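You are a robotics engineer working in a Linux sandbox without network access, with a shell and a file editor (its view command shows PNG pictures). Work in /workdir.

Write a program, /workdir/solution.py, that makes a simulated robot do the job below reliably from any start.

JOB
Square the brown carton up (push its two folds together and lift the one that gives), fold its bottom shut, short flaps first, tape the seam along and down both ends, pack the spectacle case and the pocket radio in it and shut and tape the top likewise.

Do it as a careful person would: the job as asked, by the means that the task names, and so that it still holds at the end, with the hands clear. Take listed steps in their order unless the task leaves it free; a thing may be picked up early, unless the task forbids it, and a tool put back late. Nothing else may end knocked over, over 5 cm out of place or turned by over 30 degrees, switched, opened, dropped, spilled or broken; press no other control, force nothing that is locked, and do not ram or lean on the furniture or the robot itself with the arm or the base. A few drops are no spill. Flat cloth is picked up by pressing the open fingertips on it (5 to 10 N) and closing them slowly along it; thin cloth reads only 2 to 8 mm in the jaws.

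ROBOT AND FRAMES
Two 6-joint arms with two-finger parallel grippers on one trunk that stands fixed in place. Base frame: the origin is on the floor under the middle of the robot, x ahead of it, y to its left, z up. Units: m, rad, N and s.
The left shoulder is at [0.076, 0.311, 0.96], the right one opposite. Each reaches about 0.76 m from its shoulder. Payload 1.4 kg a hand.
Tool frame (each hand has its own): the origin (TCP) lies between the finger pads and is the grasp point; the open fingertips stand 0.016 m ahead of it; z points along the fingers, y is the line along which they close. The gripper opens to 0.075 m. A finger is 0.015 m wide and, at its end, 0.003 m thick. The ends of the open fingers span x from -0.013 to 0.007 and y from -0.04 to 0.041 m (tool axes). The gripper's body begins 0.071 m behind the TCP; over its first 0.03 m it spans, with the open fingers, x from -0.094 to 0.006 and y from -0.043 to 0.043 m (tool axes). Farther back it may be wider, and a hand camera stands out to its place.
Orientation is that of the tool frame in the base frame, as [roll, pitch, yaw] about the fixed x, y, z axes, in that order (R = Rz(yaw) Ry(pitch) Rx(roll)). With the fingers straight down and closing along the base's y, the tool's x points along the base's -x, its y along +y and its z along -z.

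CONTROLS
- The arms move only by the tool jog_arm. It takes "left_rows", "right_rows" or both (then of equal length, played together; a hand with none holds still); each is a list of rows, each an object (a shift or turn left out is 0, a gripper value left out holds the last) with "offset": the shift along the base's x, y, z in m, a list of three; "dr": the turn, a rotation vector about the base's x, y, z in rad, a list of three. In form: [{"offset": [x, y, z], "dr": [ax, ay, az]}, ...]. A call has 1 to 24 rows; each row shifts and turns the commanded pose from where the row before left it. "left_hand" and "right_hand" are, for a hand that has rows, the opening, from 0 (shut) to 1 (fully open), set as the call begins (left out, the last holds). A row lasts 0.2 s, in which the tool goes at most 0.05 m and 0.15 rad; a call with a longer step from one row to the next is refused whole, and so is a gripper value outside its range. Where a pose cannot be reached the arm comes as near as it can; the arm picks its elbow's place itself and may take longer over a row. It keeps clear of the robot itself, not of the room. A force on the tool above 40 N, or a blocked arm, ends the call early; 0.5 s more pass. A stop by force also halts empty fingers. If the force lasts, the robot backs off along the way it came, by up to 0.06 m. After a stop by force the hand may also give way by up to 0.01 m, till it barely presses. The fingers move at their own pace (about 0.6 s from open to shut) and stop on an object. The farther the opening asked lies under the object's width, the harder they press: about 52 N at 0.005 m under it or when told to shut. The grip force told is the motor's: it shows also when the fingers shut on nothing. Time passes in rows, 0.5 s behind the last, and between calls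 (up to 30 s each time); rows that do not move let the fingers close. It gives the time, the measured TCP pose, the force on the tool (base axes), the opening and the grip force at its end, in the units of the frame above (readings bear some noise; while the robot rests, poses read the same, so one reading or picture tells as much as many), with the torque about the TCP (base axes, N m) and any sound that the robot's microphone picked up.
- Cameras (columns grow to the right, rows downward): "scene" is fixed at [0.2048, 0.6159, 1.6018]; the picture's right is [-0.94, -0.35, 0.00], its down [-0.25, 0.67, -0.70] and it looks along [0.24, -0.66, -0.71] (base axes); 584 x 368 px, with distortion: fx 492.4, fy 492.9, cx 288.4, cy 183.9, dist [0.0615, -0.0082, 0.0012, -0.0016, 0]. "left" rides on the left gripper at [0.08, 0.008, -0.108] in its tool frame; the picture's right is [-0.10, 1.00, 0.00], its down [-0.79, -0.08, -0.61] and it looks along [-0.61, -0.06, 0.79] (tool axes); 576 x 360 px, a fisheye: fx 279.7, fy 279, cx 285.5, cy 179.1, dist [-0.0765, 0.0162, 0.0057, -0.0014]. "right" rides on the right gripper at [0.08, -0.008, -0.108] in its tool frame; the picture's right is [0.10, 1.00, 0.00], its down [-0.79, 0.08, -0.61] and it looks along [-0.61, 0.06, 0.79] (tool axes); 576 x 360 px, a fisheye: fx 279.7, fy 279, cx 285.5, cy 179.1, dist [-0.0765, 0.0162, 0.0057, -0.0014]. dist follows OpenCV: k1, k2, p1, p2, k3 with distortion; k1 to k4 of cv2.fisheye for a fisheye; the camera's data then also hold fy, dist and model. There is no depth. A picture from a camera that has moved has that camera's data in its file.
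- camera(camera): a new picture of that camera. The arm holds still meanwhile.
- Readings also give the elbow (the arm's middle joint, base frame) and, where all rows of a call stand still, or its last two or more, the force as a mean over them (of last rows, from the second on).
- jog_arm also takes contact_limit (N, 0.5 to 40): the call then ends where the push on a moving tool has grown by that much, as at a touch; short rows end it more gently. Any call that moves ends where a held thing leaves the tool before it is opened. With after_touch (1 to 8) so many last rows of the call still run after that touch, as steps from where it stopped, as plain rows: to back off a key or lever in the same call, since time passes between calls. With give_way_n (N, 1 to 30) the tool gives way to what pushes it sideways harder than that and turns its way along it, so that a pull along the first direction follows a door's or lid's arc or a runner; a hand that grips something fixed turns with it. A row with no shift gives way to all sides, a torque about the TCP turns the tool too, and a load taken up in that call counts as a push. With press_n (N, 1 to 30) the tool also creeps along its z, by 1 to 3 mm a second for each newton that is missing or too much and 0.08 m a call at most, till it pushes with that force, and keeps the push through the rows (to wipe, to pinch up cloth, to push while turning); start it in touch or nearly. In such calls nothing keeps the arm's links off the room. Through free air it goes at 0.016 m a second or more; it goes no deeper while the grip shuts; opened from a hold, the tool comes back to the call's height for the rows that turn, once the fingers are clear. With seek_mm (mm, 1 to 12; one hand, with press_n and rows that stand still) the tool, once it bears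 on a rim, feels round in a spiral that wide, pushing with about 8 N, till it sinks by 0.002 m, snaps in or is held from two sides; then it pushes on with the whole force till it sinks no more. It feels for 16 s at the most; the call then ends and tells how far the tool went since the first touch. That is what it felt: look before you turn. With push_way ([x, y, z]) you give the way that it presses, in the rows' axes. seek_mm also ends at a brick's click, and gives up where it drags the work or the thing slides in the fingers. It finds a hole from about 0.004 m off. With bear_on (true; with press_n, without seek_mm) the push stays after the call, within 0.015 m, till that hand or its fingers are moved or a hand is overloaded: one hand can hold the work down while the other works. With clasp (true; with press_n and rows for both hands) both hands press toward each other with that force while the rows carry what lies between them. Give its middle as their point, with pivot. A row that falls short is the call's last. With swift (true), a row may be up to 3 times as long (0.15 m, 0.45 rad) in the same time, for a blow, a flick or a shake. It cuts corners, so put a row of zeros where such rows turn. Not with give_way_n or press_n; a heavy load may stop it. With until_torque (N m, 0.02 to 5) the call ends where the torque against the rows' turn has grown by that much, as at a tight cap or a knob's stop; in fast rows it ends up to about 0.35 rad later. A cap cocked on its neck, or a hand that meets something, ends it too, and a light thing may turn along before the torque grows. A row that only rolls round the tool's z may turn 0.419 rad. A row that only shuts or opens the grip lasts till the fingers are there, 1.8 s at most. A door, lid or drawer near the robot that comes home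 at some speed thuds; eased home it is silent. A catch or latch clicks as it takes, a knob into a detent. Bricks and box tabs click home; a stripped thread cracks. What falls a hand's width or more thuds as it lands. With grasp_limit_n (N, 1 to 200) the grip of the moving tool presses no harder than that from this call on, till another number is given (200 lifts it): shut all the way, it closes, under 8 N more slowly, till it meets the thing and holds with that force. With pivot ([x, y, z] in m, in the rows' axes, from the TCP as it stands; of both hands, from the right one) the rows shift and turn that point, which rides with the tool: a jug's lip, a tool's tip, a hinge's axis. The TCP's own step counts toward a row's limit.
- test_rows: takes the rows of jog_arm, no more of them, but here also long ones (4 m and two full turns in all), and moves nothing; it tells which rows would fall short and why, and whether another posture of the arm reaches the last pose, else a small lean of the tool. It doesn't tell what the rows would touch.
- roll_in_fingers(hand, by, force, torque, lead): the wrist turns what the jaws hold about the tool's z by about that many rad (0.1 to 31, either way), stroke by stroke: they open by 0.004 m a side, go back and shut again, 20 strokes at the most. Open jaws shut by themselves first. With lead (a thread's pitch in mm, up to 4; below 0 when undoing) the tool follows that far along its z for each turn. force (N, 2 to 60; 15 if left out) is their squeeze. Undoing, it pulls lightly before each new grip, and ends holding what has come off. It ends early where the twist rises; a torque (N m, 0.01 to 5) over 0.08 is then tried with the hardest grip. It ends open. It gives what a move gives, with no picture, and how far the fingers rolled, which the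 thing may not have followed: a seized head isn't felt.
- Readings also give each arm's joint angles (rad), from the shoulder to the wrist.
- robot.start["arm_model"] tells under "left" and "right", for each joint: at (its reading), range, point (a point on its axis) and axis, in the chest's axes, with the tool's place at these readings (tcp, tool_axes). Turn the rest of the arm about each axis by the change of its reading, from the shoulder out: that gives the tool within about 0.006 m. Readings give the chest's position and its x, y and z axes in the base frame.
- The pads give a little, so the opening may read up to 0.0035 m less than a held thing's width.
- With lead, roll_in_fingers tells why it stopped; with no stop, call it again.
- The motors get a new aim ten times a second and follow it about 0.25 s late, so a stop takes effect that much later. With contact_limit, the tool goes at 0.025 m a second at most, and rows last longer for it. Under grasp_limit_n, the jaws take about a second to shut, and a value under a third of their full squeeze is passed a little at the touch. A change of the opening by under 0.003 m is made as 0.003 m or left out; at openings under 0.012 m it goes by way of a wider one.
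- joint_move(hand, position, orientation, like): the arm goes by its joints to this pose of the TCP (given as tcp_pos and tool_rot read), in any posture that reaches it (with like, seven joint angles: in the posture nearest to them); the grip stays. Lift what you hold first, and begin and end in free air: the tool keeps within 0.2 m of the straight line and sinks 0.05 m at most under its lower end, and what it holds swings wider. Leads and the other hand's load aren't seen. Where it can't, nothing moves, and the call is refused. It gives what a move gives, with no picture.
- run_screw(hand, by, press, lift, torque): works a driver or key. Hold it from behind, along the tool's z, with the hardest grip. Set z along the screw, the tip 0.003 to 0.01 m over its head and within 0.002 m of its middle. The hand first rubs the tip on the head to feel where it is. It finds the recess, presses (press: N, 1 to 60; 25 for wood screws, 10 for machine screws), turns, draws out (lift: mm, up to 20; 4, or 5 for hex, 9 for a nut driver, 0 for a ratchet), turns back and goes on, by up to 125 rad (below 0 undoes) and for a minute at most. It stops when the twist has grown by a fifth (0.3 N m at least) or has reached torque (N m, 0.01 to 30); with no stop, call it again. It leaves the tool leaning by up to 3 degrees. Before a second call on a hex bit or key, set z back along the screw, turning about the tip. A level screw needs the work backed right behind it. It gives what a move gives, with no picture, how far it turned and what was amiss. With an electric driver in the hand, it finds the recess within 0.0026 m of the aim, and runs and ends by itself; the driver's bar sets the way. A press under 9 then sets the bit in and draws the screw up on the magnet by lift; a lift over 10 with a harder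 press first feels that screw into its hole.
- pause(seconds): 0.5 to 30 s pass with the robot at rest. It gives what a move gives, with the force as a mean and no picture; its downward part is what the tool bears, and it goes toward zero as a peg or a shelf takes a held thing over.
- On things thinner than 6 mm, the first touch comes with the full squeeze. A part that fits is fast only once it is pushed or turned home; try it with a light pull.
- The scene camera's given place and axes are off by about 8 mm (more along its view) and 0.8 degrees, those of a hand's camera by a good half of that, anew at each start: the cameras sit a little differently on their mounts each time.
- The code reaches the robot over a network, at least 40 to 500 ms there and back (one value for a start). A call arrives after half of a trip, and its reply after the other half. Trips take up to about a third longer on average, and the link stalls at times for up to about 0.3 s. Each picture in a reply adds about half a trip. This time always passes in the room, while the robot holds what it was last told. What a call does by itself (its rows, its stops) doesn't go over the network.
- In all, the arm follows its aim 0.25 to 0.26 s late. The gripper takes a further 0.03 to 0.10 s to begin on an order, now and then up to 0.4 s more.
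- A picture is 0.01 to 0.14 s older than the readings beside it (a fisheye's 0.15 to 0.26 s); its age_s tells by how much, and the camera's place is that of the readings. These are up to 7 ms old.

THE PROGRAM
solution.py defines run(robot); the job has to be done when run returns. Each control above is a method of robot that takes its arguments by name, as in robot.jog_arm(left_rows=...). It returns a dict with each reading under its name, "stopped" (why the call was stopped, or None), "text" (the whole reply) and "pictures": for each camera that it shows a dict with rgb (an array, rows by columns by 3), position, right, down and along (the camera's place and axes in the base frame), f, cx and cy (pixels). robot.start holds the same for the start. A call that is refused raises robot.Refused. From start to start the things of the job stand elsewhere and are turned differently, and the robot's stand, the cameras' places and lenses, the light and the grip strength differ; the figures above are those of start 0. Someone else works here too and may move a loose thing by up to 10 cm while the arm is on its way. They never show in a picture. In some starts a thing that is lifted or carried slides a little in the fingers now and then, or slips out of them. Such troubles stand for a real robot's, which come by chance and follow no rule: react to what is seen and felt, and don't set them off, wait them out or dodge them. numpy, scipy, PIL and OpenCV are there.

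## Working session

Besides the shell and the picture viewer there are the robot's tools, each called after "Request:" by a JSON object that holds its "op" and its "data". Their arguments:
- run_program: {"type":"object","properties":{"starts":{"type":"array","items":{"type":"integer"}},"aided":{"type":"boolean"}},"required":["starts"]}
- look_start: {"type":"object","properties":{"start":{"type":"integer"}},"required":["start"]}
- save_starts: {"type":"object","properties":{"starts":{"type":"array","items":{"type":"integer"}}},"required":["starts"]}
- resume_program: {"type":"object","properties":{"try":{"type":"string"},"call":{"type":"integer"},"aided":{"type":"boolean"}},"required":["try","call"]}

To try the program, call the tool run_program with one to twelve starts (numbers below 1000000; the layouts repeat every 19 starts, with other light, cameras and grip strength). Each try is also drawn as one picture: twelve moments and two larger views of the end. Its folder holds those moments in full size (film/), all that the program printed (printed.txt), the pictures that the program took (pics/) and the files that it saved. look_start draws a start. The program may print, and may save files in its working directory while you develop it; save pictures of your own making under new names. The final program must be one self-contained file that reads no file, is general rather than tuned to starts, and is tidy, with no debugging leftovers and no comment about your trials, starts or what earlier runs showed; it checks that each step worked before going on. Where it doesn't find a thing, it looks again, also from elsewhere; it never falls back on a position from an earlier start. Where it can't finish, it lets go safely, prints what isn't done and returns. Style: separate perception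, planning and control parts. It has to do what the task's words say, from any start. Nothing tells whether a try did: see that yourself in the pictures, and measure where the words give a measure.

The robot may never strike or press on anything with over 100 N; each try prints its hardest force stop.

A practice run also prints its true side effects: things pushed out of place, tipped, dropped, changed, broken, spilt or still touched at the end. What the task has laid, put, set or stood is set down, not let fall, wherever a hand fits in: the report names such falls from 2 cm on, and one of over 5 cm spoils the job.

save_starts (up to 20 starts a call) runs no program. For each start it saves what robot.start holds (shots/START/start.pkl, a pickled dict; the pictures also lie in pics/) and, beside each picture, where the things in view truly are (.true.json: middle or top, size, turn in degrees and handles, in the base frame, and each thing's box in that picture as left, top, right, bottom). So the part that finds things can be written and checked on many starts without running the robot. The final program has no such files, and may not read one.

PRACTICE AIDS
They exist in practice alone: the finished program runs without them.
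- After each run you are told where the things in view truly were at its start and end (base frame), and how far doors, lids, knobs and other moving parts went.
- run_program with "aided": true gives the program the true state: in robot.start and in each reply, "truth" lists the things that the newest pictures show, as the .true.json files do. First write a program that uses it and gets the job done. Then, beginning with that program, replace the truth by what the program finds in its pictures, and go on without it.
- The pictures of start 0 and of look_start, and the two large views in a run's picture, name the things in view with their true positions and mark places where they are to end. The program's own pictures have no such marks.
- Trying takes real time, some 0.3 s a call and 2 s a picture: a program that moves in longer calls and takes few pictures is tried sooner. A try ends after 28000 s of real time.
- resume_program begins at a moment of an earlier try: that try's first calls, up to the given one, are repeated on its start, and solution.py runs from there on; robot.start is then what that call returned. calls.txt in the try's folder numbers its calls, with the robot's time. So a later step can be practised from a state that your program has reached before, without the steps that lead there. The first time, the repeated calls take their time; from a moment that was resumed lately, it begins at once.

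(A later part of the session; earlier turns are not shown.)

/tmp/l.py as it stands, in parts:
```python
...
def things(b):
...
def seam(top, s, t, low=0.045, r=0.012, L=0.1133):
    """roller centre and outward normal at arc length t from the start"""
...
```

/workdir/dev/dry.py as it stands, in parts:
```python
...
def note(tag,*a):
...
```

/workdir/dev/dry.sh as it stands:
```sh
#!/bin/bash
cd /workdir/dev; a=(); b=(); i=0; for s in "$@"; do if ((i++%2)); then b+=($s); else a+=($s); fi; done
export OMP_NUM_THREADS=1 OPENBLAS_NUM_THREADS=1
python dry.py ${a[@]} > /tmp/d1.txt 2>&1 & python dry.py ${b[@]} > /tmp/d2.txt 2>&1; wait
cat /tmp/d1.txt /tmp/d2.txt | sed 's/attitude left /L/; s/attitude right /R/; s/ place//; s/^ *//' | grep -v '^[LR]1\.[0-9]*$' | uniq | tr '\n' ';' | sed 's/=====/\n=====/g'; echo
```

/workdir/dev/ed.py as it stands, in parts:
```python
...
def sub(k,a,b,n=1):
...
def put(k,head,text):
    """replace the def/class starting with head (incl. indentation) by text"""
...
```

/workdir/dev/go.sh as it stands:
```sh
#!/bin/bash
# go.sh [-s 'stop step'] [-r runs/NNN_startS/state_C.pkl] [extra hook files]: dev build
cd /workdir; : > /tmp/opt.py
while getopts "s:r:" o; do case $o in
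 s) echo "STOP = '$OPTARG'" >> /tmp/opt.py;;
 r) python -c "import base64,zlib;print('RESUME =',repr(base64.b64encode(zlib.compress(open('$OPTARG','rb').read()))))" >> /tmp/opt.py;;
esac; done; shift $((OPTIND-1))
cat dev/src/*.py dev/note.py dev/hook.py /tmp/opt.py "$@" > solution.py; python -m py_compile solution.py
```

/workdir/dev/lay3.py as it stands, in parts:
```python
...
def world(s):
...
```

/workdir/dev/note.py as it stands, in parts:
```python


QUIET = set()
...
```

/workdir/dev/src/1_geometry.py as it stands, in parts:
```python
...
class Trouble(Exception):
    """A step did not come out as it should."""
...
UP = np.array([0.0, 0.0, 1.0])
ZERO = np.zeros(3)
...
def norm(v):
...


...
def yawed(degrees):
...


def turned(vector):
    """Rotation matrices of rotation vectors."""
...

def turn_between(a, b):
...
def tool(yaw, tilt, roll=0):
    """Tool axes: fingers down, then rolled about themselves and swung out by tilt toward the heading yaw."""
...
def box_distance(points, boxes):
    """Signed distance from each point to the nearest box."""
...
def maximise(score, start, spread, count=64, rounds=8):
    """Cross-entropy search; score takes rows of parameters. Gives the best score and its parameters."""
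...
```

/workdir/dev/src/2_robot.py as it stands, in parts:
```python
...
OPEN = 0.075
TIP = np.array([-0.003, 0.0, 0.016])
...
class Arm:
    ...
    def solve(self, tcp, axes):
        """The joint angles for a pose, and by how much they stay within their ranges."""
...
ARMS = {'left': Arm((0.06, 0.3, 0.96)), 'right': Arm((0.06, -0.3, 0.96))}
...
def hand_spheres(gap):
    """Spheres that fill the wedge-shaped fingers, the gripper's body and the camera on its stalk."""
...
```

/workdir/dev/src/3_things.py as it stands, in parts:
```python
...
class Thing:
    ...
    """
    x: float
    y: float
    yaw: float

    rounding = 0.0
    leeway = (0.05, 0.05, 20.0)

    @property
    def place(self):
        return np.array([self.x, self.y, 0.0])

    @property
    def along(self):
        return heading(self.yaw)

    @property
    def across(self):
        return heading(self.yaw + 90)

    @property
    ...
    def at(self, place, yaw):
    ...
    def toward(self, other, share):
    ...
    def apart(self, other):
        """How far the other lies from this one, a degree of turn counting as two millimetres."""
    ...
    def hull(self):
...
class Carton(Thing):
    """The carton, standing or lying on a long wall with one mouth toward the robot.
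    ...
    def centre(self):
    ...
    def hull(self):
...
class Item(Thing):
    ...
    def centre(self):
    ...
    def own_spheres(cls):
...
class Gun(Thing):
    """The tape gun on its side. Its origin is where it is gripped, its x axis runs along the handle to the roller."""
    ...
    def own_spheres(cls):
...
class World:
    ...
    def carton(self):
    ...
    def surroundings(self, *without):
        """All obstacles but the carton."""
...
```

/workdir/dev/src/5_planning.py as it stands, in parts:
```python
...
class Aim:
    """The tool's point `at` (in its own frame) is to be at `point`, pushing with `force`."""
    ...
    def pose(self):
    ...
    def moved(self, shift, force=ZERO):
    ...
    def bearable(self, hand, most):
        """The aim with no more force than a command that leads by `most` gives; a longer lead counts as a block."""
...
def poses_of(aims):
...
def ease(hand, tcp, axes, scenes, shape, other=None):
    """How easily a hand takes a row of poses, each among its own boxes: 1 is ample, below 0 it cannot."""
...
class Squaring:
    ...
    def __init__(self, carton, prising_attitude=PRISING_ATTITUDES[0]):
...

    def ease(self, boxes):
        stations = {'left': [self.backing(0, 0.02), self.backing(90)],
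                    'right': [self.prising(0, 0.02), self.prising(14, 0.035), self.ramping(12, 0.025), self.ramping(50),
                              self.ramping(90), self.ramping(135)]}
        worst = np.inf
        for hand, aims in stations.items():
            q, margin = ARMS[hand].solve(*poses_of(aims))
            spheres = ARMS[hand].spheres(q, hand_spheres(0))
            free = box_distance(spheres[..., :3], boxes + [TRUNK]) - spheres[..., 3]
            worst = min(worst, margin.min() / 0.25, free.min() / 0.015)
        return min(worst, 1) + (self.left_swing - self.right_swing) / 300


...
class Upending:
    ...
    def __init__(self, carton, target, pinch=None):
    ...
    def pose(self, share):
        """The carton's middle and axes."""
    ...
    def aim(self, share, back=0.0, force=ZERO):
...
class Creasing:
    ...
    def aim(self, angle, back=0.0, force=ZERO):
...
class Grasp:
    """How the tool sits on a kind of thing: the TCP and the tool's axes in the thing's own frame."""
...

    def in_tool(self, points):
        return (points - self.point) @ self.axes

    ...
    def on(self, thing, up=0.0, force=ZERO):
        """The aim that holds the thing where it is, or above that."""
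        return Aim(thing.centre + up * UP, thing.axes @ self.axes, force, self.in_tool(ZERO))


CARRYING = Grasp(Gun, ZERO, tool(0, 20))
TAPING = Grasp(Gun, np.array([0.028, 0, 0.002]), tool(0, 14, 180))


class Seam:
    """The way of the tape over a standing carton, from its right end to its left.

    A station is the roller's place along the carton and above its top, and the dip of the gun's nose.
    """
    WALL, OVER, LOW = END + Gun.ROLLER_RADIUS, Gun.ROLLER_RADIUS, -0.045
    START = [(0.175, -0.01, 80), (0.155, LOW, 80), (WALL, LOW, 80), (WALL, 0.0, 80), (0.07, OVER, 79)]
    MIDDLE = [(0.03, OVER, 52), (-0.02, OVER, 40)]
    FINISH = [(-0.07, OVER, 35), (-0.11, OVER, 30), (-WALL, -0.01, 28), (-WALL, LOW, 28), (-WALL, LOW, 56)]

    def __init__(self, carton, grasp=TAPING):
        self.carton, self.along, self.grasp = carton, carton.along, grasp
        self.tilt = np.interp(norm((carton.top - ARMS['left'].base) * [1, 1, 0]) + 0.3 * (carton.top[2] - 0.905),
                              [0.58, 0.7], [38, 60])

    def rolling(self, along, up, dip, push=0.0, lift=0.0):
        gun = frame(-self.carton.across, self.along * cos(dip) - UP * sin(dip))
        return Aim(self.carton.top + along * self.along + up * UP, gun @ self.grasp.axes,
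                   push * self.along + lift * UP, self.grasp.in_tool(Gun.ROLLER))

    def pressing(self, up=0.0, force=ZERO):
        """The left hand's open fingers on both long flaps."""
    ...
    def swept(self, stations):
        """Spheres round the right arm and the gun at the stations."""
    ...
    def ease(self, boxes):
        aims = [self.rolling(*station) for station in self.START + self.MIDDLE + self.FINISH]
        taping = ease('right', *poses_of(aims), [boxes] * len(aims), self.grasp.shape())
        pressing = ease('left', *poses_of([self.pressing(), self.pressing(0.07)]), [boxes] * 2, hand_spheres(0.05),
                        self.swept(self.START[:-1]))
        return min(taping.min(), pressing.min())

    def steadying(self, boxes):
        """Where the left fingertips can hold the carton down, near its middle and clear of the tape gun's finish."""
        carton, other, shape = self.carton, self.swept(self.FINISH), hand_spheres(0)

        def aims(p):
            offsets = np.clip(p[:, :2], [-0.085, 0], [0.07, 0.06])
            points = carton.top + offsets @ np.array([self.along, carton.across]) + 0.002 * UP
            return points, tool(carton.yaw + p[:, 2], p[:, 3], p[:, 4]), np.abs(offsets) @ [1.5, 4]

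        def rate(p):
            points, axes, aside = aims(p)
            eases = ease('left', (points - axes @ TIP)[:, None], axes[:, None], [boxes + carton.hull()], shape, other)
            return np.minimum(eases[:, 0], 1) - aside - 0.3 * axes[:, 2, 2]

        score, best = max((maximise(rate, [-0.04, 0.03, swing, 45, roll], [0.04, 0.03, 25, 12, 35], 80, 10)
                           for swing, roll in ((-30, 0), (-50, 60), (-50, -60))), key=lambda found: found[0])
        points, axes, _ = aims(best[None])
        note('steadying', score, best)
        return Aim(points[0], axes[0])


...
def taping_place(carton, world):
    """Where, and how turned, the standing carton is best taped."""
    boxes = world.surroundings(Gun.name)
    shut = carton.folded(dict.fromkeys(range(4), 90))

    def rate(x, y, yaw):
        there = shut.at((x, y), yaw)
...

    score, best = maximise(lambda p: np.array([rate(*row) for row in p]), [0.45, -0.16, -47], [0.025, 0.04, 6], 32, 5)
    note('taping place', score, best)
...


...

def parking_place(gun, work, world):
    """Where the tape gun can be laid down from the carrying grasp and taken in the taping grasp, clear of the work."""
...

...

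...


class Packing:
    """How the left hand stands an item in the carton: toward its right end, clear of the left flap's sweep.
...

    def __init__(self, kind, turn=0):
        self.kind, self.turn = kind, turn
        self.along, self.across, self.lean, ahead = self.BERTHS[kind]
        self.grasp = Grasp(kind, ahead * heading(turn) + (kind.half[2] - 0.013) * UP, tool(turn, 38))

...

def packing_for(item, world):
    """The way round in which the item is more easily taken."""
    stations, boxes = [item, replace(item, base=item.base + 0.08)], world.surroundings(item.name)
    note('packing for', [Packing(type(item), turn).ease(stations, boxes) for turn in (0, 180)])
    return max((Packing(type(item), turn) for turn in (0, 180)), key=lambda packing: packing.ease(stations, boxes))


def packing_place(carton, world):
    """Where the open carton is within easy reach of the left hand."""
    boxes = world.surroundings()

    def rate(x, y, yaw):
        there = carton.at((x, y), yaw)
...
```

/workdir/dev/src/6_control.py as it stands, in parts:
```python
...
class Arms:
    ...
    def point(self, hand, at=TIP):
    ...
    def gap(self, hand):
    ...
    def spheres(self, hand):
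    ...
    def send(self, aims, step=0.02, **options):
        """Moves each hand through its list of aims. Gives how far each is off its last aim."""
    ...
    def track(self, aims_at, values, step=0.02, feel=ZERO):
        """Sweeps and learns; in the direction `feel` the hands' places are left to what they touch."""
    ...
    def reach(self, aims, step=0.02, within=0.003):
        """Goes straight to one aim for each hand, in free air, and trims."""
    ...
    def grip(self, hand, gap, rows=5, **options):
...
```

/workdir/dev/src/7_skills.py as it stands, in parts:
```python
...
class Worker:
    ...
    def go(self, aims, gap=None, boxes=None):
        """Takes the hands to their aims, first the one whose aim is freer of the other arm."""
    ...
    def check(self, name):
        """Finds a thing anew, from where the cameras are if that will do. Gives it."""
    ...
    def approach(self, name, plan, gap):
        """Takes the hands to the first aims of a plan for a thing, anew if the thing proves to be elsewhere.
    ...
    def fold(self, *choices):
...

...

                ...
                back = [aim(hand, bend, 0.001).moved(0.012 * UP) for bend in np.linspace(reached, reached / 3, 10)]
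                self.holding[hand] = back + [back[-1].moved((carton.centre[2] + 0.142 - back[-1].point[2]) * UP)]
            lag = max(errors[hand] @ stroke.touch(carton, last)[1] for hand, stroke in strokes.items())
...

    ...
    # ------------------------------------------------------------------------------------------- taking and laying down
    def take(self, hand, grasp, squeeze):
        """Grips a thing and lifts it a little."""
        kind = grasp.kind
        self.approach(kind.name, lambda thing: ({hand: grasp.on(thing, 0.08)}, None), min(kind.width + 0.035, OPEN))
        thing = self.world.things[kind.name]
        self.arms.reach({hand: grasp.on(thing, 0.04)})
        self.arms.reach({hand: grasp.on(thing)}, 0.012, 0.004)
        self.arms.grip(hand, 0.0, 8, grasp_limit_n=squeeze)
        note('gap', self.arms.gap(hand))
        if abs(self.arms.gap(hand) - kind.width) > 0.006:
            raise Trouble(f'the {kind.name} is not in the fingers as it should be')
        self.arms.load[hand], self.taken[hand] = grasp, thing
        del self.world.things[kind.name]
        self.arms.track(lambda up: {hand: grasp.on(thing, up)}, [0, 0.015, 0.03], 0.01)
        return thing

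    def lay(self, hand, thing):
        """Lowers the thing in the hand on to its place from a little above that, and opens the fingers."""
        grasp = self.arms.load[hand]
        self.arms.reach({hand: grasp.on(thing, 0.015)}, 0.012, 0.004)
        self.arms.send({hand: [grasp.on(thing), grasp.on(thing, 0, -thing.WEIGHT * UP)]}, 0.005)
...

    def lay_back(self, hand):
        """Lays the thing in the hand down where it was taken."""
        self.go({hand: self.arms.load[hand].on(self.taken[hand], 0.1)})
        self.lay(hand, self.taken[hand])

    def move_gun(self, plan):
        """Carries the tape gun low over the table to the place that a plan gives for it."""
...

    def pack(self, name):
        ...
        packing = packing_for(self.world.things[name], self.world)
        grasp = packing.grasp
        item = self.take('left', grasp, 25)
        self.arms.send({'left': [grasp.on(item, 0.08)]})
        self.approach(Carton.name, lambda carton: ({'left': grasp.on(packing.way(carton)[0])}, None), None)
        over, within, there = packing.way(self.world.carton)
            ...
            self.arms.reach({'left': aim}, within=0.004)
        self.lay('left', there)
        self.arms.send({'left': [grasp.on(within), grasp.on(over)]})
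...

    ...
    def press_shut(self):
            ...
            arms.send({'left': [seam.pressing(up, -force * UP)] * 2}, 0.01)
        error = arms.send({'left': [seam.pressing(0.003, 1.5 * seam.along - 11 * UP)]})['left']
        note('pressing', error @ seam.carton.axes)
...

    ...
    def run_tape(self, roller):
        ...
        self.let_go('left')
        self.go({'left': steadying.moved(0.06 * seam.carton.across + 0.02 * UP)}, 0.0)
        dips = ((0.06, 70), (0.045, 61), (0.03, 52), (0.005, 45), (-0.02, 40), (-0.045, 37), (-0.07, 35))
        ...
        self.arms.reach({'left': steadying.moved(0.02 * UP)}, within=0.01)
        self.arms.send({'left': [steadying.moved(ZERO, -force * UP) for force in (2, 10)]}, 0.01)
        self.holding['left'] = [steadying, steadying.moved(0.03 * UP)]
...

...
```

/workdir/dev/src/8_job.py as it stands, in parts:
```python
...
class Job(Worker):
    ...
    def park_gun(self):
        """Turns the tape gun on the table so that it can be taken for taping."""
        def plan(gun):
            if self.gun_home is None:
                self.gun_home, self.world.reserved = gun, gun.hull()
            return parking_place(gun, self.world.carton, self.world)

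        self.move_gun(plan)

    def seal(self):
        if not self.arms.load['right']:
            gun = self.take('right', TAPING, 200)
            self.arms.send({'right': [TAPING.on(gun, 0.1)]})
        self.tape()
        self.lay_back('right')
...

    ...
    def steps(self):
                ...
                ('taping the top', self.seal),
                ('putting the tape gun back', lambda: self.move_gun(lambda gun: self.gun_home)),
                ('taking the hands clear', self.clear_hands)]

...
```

```bash
cd /workdir/dev; cat > /tmp/e.py <<'EOF'
from ed import *
sub(5,'''        return Aim(thing.centre + up * UP, thing.axes @ self.axes, force, self.in_tool(ZERO))


CARRYING = Grasp(Gun, ZERO, tool(0, 20))
''','''        return Aim(thing.centre + up * UP, thing.axes @ self.axes, force, self.in_tool(ZERO))

    def skewed(self, hand, thing, boxes):
        """The grasp, turned as little as will let the hand reach a thing; the closing fingers then turn the thing.

        Also gives how easy that is.
        """
        def axes(skews):
            return turned(np.radians(skews) @ np.eye(3)[[0, 2]]) @ self.axes

        def rate(skews):
            tcp = thing.centre + thing.axes @ self.point + np.outer((0, 0.08), UP)
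            eases = ease(hand, tcp, np.stack([thing.axes @ axes(skews)] * 2, 1), [boxes] * 2, hand_spheres(self.opening))
            return np.minimum(eases.min(-1), 0.55) - norm(skews) / 50

        score, skew = maximise(rate, (0, 0), (10, 10), 40, 5)
        return replace(self, axes=axes(skew)), score


CARRYINGS = [Grasp(Gun, np.array([ahead, 0, 0]), tool(0, tilt)) for ahead, tilt in ((0, 20), (0.012, 31), (0.02, 41))]
''')
sub(5,'''    def in_tool(self, points):''','''    @property
    def opening(self):
        return min(self.kind.width + 0.035, OPEN)

    def in_tool(self, points):''')
put(5,"def parking_place(",'''
def carrying_for(guns, world):
    """The first grasp that takes the tape gun with ease at each of these places, else the easiest."""
    boxes = world.surroundings(Gun.name)
    return max(CARRYINGS, key=lambda grasp: round(min(grasp.skewed('right', gun, boxes)[1] for gun in guns), 2))


def parking_place(gun, carrying, work, world):
    """Where the tape gun can be laid down from the carrying grasp and taken in the taping grasp, clear of the work."""
    boxes, body = world.surroundings(Gun.name), Gun.own_spheres()[:, :3]

    def rate(x, y, yaw):
        there = gun.at((x, y), yaw)
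        aims = [grasp.on(there, up) for grasp in (carrying, TAPING) for up in (0, 0.09)]
        way = np.array([body @ yawed(on.yaw).T + on.centre for on in (gun.toward(there, t) for t in (0.3, 0.6, 1))])
        clear = min((norm((way[-1] - work.place)[:, :2]).min() - 0.17) / 0.05, box_distance(way, boxes).min() / 0.04,
                    (x - world.front - 0.02) / 0.04)
        eases = ease('right', *poses_of(aims), [boxes] * len(aims), hand_spheres(0.055))
        return min(eases.min(), clear, 1) - norm(there.place - gun.place) - 0.002 * abs(yaw - gun.yaw)

    score, best = maximise(lambda p: np.array([rate(*row) for row in p]), [gun.x - 0.03, -0.58, 55], [0.03, 0.05, 15], 48, 7)
    note('parking place', score, best)
    return gun.at(best, best[2])


def resting_place(home, carrying, world):
    """The place nearest to its own at which the tape gun can be laid down from a grasp."""
    boxes = world.surroundings(Gun.name)

    def rate(x, y, yaw):
        there = home.at((x, y), yaw)
        aims = [carrying.on(there, up) for up in (0, 0.08)]
        away = np.hypot(norm(there.place + 0.075 * there.along - home.place - 0.075 * home.along), 0.0015 * (yaw - home.yaw))
        return min(ease('right', *poses_of(aims), [boxes] * 2, hand_spheres(0.055)).min(), 0.45) - 6 * away

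    score, best = maximise(lambda p: np.array([rate(*row) for row in p]), [home.x, home.y, home.yaw], [0.015, 0.015, 8], 32, 5)
    note('resting place', score, best - [home.x, home.y, home.yaw])
    return home.at(best, best[2])
''')
sub(5,"    def __init__(self, kind, turn=0):","    def __init__(self, kind, turn=0, tilt=41):")
sub(5,"* UP, tool(turn, 38))","* UP, tool(turn, tilt))")
put(5,"def packing_for(",'''
def packing_for(item, world):
    """The way round, and the hand's tilt, at which the item is most easily taken and stood in the carton."""
    boxes = world.surroundings(item.name)

    def rate(packing):
        return round(min(packing.grasp.skewed('left', item, boxes)[1], packing.ease(packing.way(world.carton), boxes)), 2)

    packings = [Packing(type(item), turn, tilt) for tilt in (39, 44, 49) for turn in (0, 180)]
    note('packing for', [rate(packing) for packing in packings])
    return max(packings, key=rate)
''')
put(7,"    def take(self",'''
    def take(self, hand, grasp, squeeze):
        """Grips a thing and lifts it a little."""
        def plan(thing):
            skewed = grasp.skewed(hand, thing, self.world.surroundings(thing.name))[0]
            return {hand: skewed.on(thing, 0.08)}, skewed

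        kind = grasp.kind
        skewed, thing = self.approach(kind.name, plan, grasp.opening), self.world.things[kind.name]
        self.arms.reach({hand: skewed.on(thing, 0.04)})
        self.arms.reach({hand: skewed.on(thing)}, 0.012, 0.004)
        self.arms.grip(hand, 0.0, 8, grasp_limit_n=squeeze)
        note('gap', self.arms.gap(hand))
        if abs(self.arms.gap(hand) - kind.width) > 0.006:
            raise Trouble(f'the {kind.name} is not in the fingers as it should be')
        self.arms.load[hand], self.taken[hand] = grasp, thing
        del self.world.things[kind.name]
        self.arms.track(lambda up: {hand: skewed.on(thing, up)}, [0, 0.015, 0.03], 0.01)
        return thing
''')
put(7,"    def lay_back(self",'''
    def lay_back(self, hand):
        """Lays the thing in the hand down where it was taken."""
        self.go({hand: self.arms.load[hand].on(self.taken[hand], 0.1)})
        self.lay(hand, self.taken[hand])
''')
put(7,"    def move_gun(self",'''
    def move_gun(self, plan, *places):
        """Carries the tape gun low over the table, in a grasp that also suits these places, to where a plan has it."""
        if self.arms.load['right']:
            self.lay_back('right')
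        carrying = carrying_for([self.world.things[Gun.name], *places], self.world)
        gun = self.take('right', carrying, 200)
        target, start = plan(gun, carrying), self.arms.aim['right']
        skew = turn_between(carrying.on(gun).axes, start.axes)

        def aims_at(share):
            tcp, axes = carrying.on(gun.toward(target, share), 0.03).pose()
            return {'right': Aim(tcp, turned(skew * (1 - share)) @ axes, at=ZERO)}

        self.arms.track(aims_at, np.linspace(0, 1, 9))
        self.lay('right', target)
        if self.check(Gun.name).apart(target) > 0.03:
            raise Trouble('the tape gun does not lie where it should')
''')
sub(8,'''        def plan(gun):
            if self.gun_home is None:
                self.gun_home, self.world.reserved = gun, gun.hull()
            return parking_place(gun, self.world.carton, self.world)

        self.move_gun(plan)
''','''        def plan(gun, carrying):
            if self.gun_home is None:
                self.gun_home, self.world.reserved = gun, gun.hull()
            return parking_place(gun, carrying, self.world.carton, self.world)

        self.move_gun(plan)

    def return_gun(self):
        self.move_gun(lambda gun, carrying: resting_place(self.gun_home, carrying, self.world), self.gun_home)
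''')
sub(8,"lambda: self.move_gun(lambda gun: self.gun_home)","self.return_gun",2)
sub(7,"self.holding[hand] = back + [back[-1].moved((carton.centre[2] + 0.142 - back[-1].point[2]) * UP)]",
 """rise = (carton.centre[2] + 0.142 - back[-1].point[2]) * UP - 0.025 * back[-1].axes[:, 2] * [1, 1, 0]
                self.holding[hand] = back + [back[-1].moved(rise)]""")
sub(7,"seam.pressing(0.003, 1.5 * seam.along - 11 * UP)]","seam.pressing(0.003, 1.5 * seam.along - 11 * UP).bearable('left', 0.095)]")
sub(7,"[steadying.moved(ZERO, -force * UP) for force in (2, 10)]","[steadying.moved(ZERO, -force * UP).bearable('left', 0.095) for force in (2, 10)]")
EOF
PYTHONPATH=. python /tmp/e.py; cat > /tmp/a.py <<'EOF'
exec(open('/workdir/dev/lay3.py').read())
# what steadying poses are good, in the carton's frame
for shut in (False,True):
  for x,y,yaw in ((.44,-.14,-47),(.44,-.14,-57),(.47,-.18,-47),(.47,-.18,-57),(.46,-.24,-55),(.40,-.2,-45),(.40,-.15,-52),(.40,-.2,-58)):
    c=Carton(x,y,yaw,lying=False,shut=shut,flaps=(90,)*4); S=Seam(c)
    aims=[S.rolling(*st) for st in S.START+S.MIDDLE+S.FINISH]; m=ARMS['right'].solve(*poses_of(aims))[1]
    print(shut,x,y,yaw,'seam %.2f'%S.ease([]),'right',m.min().round(2),m.argmin(),end=' '); QUIET.discard('steadying'); S.steadying([])
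EOF
python /tmp/a.py
```

```text
False 0.44 -0.14 -47 seam 1.14 right 0.58 9 steadying 0.873 (-0.0616 0.0563 -47.3 50.6 54.6)
False 0.44 -0.14 -57 seam 1.10 right 0.48 9 steadying -0.323 (-0.099 0.0663 -42.1 67.1 132)
False 0.47 -0.18 -47 seam 1.07 right 0.48 10 steadying 0.852 (-0.0728 0.0553 -47.7 52.6 49.8)
False 0.47 -0.18 -57 seam 1.03 right 0.58 9 steadying -0.282 (-0.0861 0.0749 -41.1 70.5 101)
False 0.46 -0.24 -55 seam 0.95 right 0.45 10 steadying 0.57 (-0.106 0.0761 -41.9 60.4 68.6)
False 0.4 -0.2 -45 seam 0.97 right 0.34 10 steadying 0.981 (-0.0285 0.0376 -56.4 54.7 68.8)
False 0.4 -0.15 -52 seam 1.20 right 0.42 9 steadying 0.854 (-0.0749 0.059 -46.9 47.7 62.5)
False 0.4 -0.2 -58 seam 1.10 right 0.38 9 steadying 0.69 (-0.123 0.0662 -45.9 61.2 77.9)
True 0.44 -0.14 -47 seam -0.00 right 0.31 10 steadying 0.982 (-0.00909 0.0469 -47.4 52.5 54.1)
True 0.44 -0.14 -57 seam 0.87 right 0.48 9 steadying 0.688 (-0.125 0.101 -36.5 55.3 52.5)
True 0.47 -0.18 -47 seam 0.53 right 0.19 10 steadying 0.888 (-0.0408 0.0767 -41.6 50.9 55.7)
True 0.47 -0.18 -57 seam 1.04 right 0.38 10 steadying 0.21 (-0.0995 0.0657 -31.9 58.4 38.1)
True 0.46 -0.24 -55 seam 0.52 right 0.18 10 steadying 0.755 (-0.109 0.141 -40.7 55.7 59.4)
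True 0.4 -0.2 -45 seam -0.94 right 0.15 6 steadying 1 (-0.0152 0.0421 -53.5 50.3 66.4)
True 0.4 -0.15 -52 seam -0.88 right 0.39 6 steadying 0.976 (-0.0169 0.0445 -50.9 53.4 58.9)
True 0.4 -0.2 -58 seam 0.11 right 0.33 6 steadying 0.852 (-0.0656 0.0662 -43.7 50.6 58.3)
```

```bash
cd /workdir/dev; cat > /tmp/e.py <<'EOF'
from ed import *
put(5,"    def ease(self, boxes):\n        aims = [self.rolling" if 0 else "    def steadying(self",'''
    def steadying_ease(self, boxes):
        """A function that rates rows of holds on the top: the tip's place along and across, its swing, tilt and roll."""
        carton, shape = self.carton, hand_spheres(0)
        stations = ((ZERO, self.swept(self.FINISH)), (self.aside, self.swept(self.START[-1:] + self.MIDDLE)))

        def rate(holds):
            points, axes = self.holds(holds)
            eases = [ease('left', (points + shift - axes @ TIP)[:, None], axes[:, None], [boxes + carton.hull()], shape, other)
                     for shift, other in stations]
            return np.minimum(np.min(eases, 0)[:, 0], 1) - np.abs(holds[:, :2]) @ [1, 2]

        return rate

    def holds(self, holds):
        offsets = np.clip(holds[:, :2], [-0.09, 0], [0.07, 0.062])
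        points = self.carton.top + offsets @ np.array([self.along, self.carton.across]) + 0.002 * UP
        return points, tool(self.carton.yaw + holds[:, 2], holds[:, 3], holds[:, 4])

    def steadying(self, boxes):
        """Where the left fingertips can hold the carton down, near its middle and clear of the tape gun's finish."""
        rate = self.steadying_ease(boxes)
        score, best = maximise(rate, self.HOLDS[np.argmax(rate(self.HOLDS))], [0.02, 0.01, 8, 6, 15], 64, 8)
        points, axes = self.holds(best[None])
        note('steadying', score, best)
        return Aim(points[0], axes[0])
''')
sub(5,"        self.carton, self.along, self.grasp = carton, carton.along, grasp\n","        self.carton, self.along, self.grasp, self.aside = carton, carton.along, grasp, 0.05 * carton.across + 0.02 * UP\n")
sub(5,"(-WALL, LOW, 28), (-WALL, LOW, 56)]\n","""(-WALL, LOW, 28), (-WALL, LOW, 56)]
    HOLDS = np.array([(along, 0.058, swing, tilt, roll) for along in (-0.085, -0.04) for swing in (-50, -43, -36)
                      for tilt in (50, 56, 62) for roll in (42, 57, 72)])
""")
sub(5,"        return min(taping.min(), pressing.min())","        return min(taping.min(), pressing.min(), self.steadying_ease(boxes)(self.HOLDS).max() + 0.3)")
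sub(7,"steadying.moved(0.06 * seam.carton.across + 0.02 * UP)","steadying.moved(seam.aside)")
sub(5,"[0.45, -0.16, -47], [0.025, 0.04, 6], 32, 5)","[0.46, -0.17, -49], [0.025, 0.04, 5], 32, 5)")
EOF
PYTHONPATH=. python /tmp/e.py; sed -i 's/LOW,0.5/LOW,0.39/; s/get(.LOW.,0.5)/get("LOW",0.39)/' dry.py; time ./dry.sh $(seq 0 18) | sed 's/The carton is packed and taped.;//; s/ rows.*pictures//'
```

```text
===== 0;!! hands 0.021 track reach;!! hands 0.019 tape seal;!! hands 0.022 track roll;409 calls 2937 28 s;
===== 2;412 calls 2957 29 s;
===== 4;412 calls 2964 27 s;
===== 6;!! hands 0.021 track reach;!! hands 0.019 tape seal;!! hands 0.022 track roll;402 calls 2865 26 s;
===== 8;!! hands 0.021 track reach;!! hands 0.019 tape seal;!! hands 0.022 track roll;410 calls 2908 29 s;
===== 10;!! hands 0.021 track reach;!! hands 0.019 tape seal;!! hands 0.022 track roll;400 calls 2825 27 s;
===== 12;!! right margin 0.08 cmd 0.08 offset 0.000 travel go survey;409 calls 2983 29 s;
===== 14;!! hands 0.022 track reach;!! hands 0.021 tape seal;!! hands 0.023 track roll;411 calls 2939 30 s;
===== 16;!! hands 0.021 track reach;!! hands 0.019 tape seal;!! hands 0.023 track roll;[packing the ] packing for (0.26 0.11 0.28 0.09 0.3 0.08);!! left margin -0.42 cmd 0.01 offset 0.062 pack <lambda> persist;!! left margin 0.01 cmd 0.01 offset 0.009 travel go approach;407 calls 2908 31 s;
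===== 18;!! hands 0.021 track reach;!! hands 0.019 tape seal;!! hands 0.022 track roll;410 calls 2948 30 s;
===== 1;[folding the ] L-0.0415;[folding the ] strokes -0.0415;!! left margin 0.06 cmd 0.06 offset 0.000 travel go approach;[putting the ] resting 0.322 (-0.0142 0.0209 -12.5);412 calls 2976 28 s;
===== 3;!! right margin 0.07 cmd 0.07 offset 0.000 travel go stand_by;[folding the ] L-0.16;[folding the ] strokes -0.16;!! left margin 0.07 cmd 0.07 offset 0.000 let_go fold_bottom persist;!! left margin 0.55 cmd 0.61 offset 0.096 press_shut tape seal;[standing it ] packing -0.29 (0.306 -0.21 -45.5);!! right margin 0.05 cmd 0.05 offset 0.000 travel go stand_by;[folding the ] L-0.114;[folding the ] strokes -0.114;!! left margin 0.58 cmd 0.63 offset 0.095 press_shut tape seal;410 calls 2941 30 s;
===== 5;412 calls 2945 28 s;
===== 7;!! right margin 0.06 cmd 0.06 offset 0.000 travel go survey;!! hands 0.021 track reach;!! hands 0.019 tape seal;!! hands 0.022 track roll;407 calls 2913 28 s;
===== 9;!! hands 0.021 track reach;!! hands 0.019 tape seal;!! hands 0.022 track roll;406 calls 2924 28 s;
===== 11;402 calls 2863 28 s;
===== 13;!! right margin 0.07 cmd 0.07 offset 0.000 travel go stand_by;!! hands 0.022 track reach;!! hands 0.020 tape seal;413 calls 2975 29 s;
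===== 15;[folding the ] L-0.0414;[folding the ] strokes -0.0414;[packing the ] packing for (0.21 -0.13 0.25 -0.16 0.29 -0.23);!! left margin -0.38 cmd 0.01 offset 0.058 pack <lambda> persist;!! left margin 0.01 cmd 0.01 offset 0.012 travel go approach;416 calls 3017 30 s;
===== 17;!! hands 0.021 track reach;!! hands 0.019 tape seal;!! hands 0.022 track roll;410 calls 2938 31 s;
real	4m46.140s
user	8m50.889s
sys	0m10.279s
```

```bash
cd /workdir/dev; grep -n "def steadying_ease\|def skewed\|def resting_place\|def return_gun\|def bearable" src/*.py; cat > /tmp/a.py <<'EOF'
exec(open('/workdir/dev/lay3.py').read())
for shut,(x,y,yaw) in ((False,(.44,-.14,-47)),(True,(.47,-.15,-52)),(True,(.46,-.14,-56))):
    c=Carton(x,y,yaw,lying=False,shut=shut,flaps=(90,)*4); S=Seam(c)
    for up in (.075,.055,.003):
        L=ARMS['left'].spheres(ARMS['left'].solve(*S.pressing(up).pose())[0],hand_spheres(.05)); row=[]
        for st in [(.19,.05,80),(.21,.05,80),(.18,.03,80)]+S.START:
            R=S.swept([st]); D=norm(L[:,None,:3]-R[None,:,:3])-L[:,None,3]-R[None,:,3]; i,j=np.unravel_index(D.argmin(),D.shape); row.append('%d(%d,%d)'%(1000*D.min(),i,j))
        print(shut,up,*row)
print(len(R))
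EOF
python /tmp/a.py
```

```text
src/5_planning.py:18:    def bearable(self, hand, most):
src/5_planning.py:352:    def skewed(self, hand, thing, boxes):
src/5_planning.py:411:    def steadying_ease(self, boxes):
src/5_planning.py:560:def resting_place(home, carrying, world):
src/8_job.py:91:    def return_gun(self):
False 0.075 151(16,30) 169(16,30) 134(16,30) 119(16,30) 92(16,27) 64(16,27) 75(16,30) 29(16,21)
False 0.055 161(16,30) 178(16,30) 143(16,30) 123(16,30) 97(16,27) 70(16,27) 82(16,30) 43(16,21)
False 0.003 177(16,50) 197(16,50) 164(16,49) 144(16,30) 111(16,30) 86(16,30) 107(16,49) 55(16,49)
True 0.075 153(16,30) 171(16,30) 136(16,30) 121(16,30) 94(16,27) 66(16,27) 76(16,30) 30(16,21)
True 0.055 162(16,30) 179(16,30) 144(16,30) 125(16,30) 99(16,27) 72(16,27) 84(16,30) 44(16,21)
True 0.003 179(16,50) 199(16,50) 166(16,49) 146(16,30) 112(16,30) 87(16,30) 109(16,49) 57(16,49)
True 0.075 151(16,30) 169(16,30) 134(16,30) 119(16,30) 92(16,27) 63(16,27) 74(16,30) 28(16,21)
True 0.055 161(16,30) 178(16,30) 142(16,30) 123(16,30) 97(16,27) 70(16,27) 82(16,30) 43(16,21)
True 0.003 177(16,50) 196(16,50) 164(16,49) 144(16,30) 110(16,30) 85(16,30) 107(16,49) 55(16,49)
62
```

```bash
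cd /workdir/dev; cat > /tmp/e.py <<'EOF'
from ed import *
sub(7,'''    def take(self, hand, grasp, squeeze):
        """Grips a thing and lifts it a little."""''','''    def take(self, hand, grasp, squeeze, rise):
        """Grips a thing and lifts it."""''')
sub(7,"        self.arms.load[hand], self.taken[hand] = grasp, thing\n","        self.arms.load[hand], self.taken[hand] = grasp, (thing, skewed)\n")
sub(7,"[0, 0.015, 0.03], 0.01)\n        return thing","[0, 0.015, 0.03], 0.01)\n        self.arms.send({hand: [skewed.on(thing, rise)]})\n        return thing")
sub(7,'''    def lay(self, hand, thing):''','''    def lay(self, hand, thing, grasp):''')
sub(7,"        grasp = self.arms.load[hand]\n        self.arms.reach({hand: grasp.on(thing, 0.015)}","        self.arms.reach({hand: grasp.on(thing, 0.015)}")
put(7,"    def lay_back(self",'''
    def lay_back(self, hand):
        """Lays the thing in the hand down where it was taken."""
        thing = self.taken[hand]
        grasp = self.arms.load[hand].skewed(hand, thing, self.world.surroundings())[0]
        self.go({hand: grasp.on(thing, 0.08)})
        self.lay(hand, thing, grasp)
''')
sub(7,"grasp, (thing, skewed)\n","grasp, thing\n")
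sub(7,"gun = self.take('right', carrying, 200)","gun = self.take('right', carrying, 200, 0.03)")
sub(7,"self.lay('right', target)","self.lay('right', target, carrying)")
sub(7,'''        grasp = packing.grasp
        item = self.take('left', grasp, 25)
        self.arms.send({'left': [grasp.on(item, 0.08)]})
''','''        grasp = packing.grasp
        self.take('left', grasp, 25, 0.08)
''')
sub(7,"self.lay('left', there)","self.lay('left', there, grasp)")
sub(8,'''            gun = self.take('right', TAPING, 200)
            self.arms.send({'right': [TAPING.on(gun, 0.1)]})
''','''            self.take('right', TAPING, 200, 0.1)
''')
EOF
PYTHONPATH=. python /tmp/e.py; ./dry.sh 15 16 | sed 's/The carton is packed and taped.;//; s/ rows.*pictures//'
./go.sh
```

```text
===== 15;[folding the ] L-0.0414;[folding the ] strokes -0.0414;[packing the ] packing for (0.21 -0.13 0.25 -0.16 0.29 -0.23);417 calls 2997 35 s;
===== 16;!! hands 0.021 track reach;!! hands 0.019 tape seal;!! hands 0.023 track roll;[packing the ] packing for (0.26 0.11 0.28 0.09 0.3 0.08);409 calls 2904 34 s;
```

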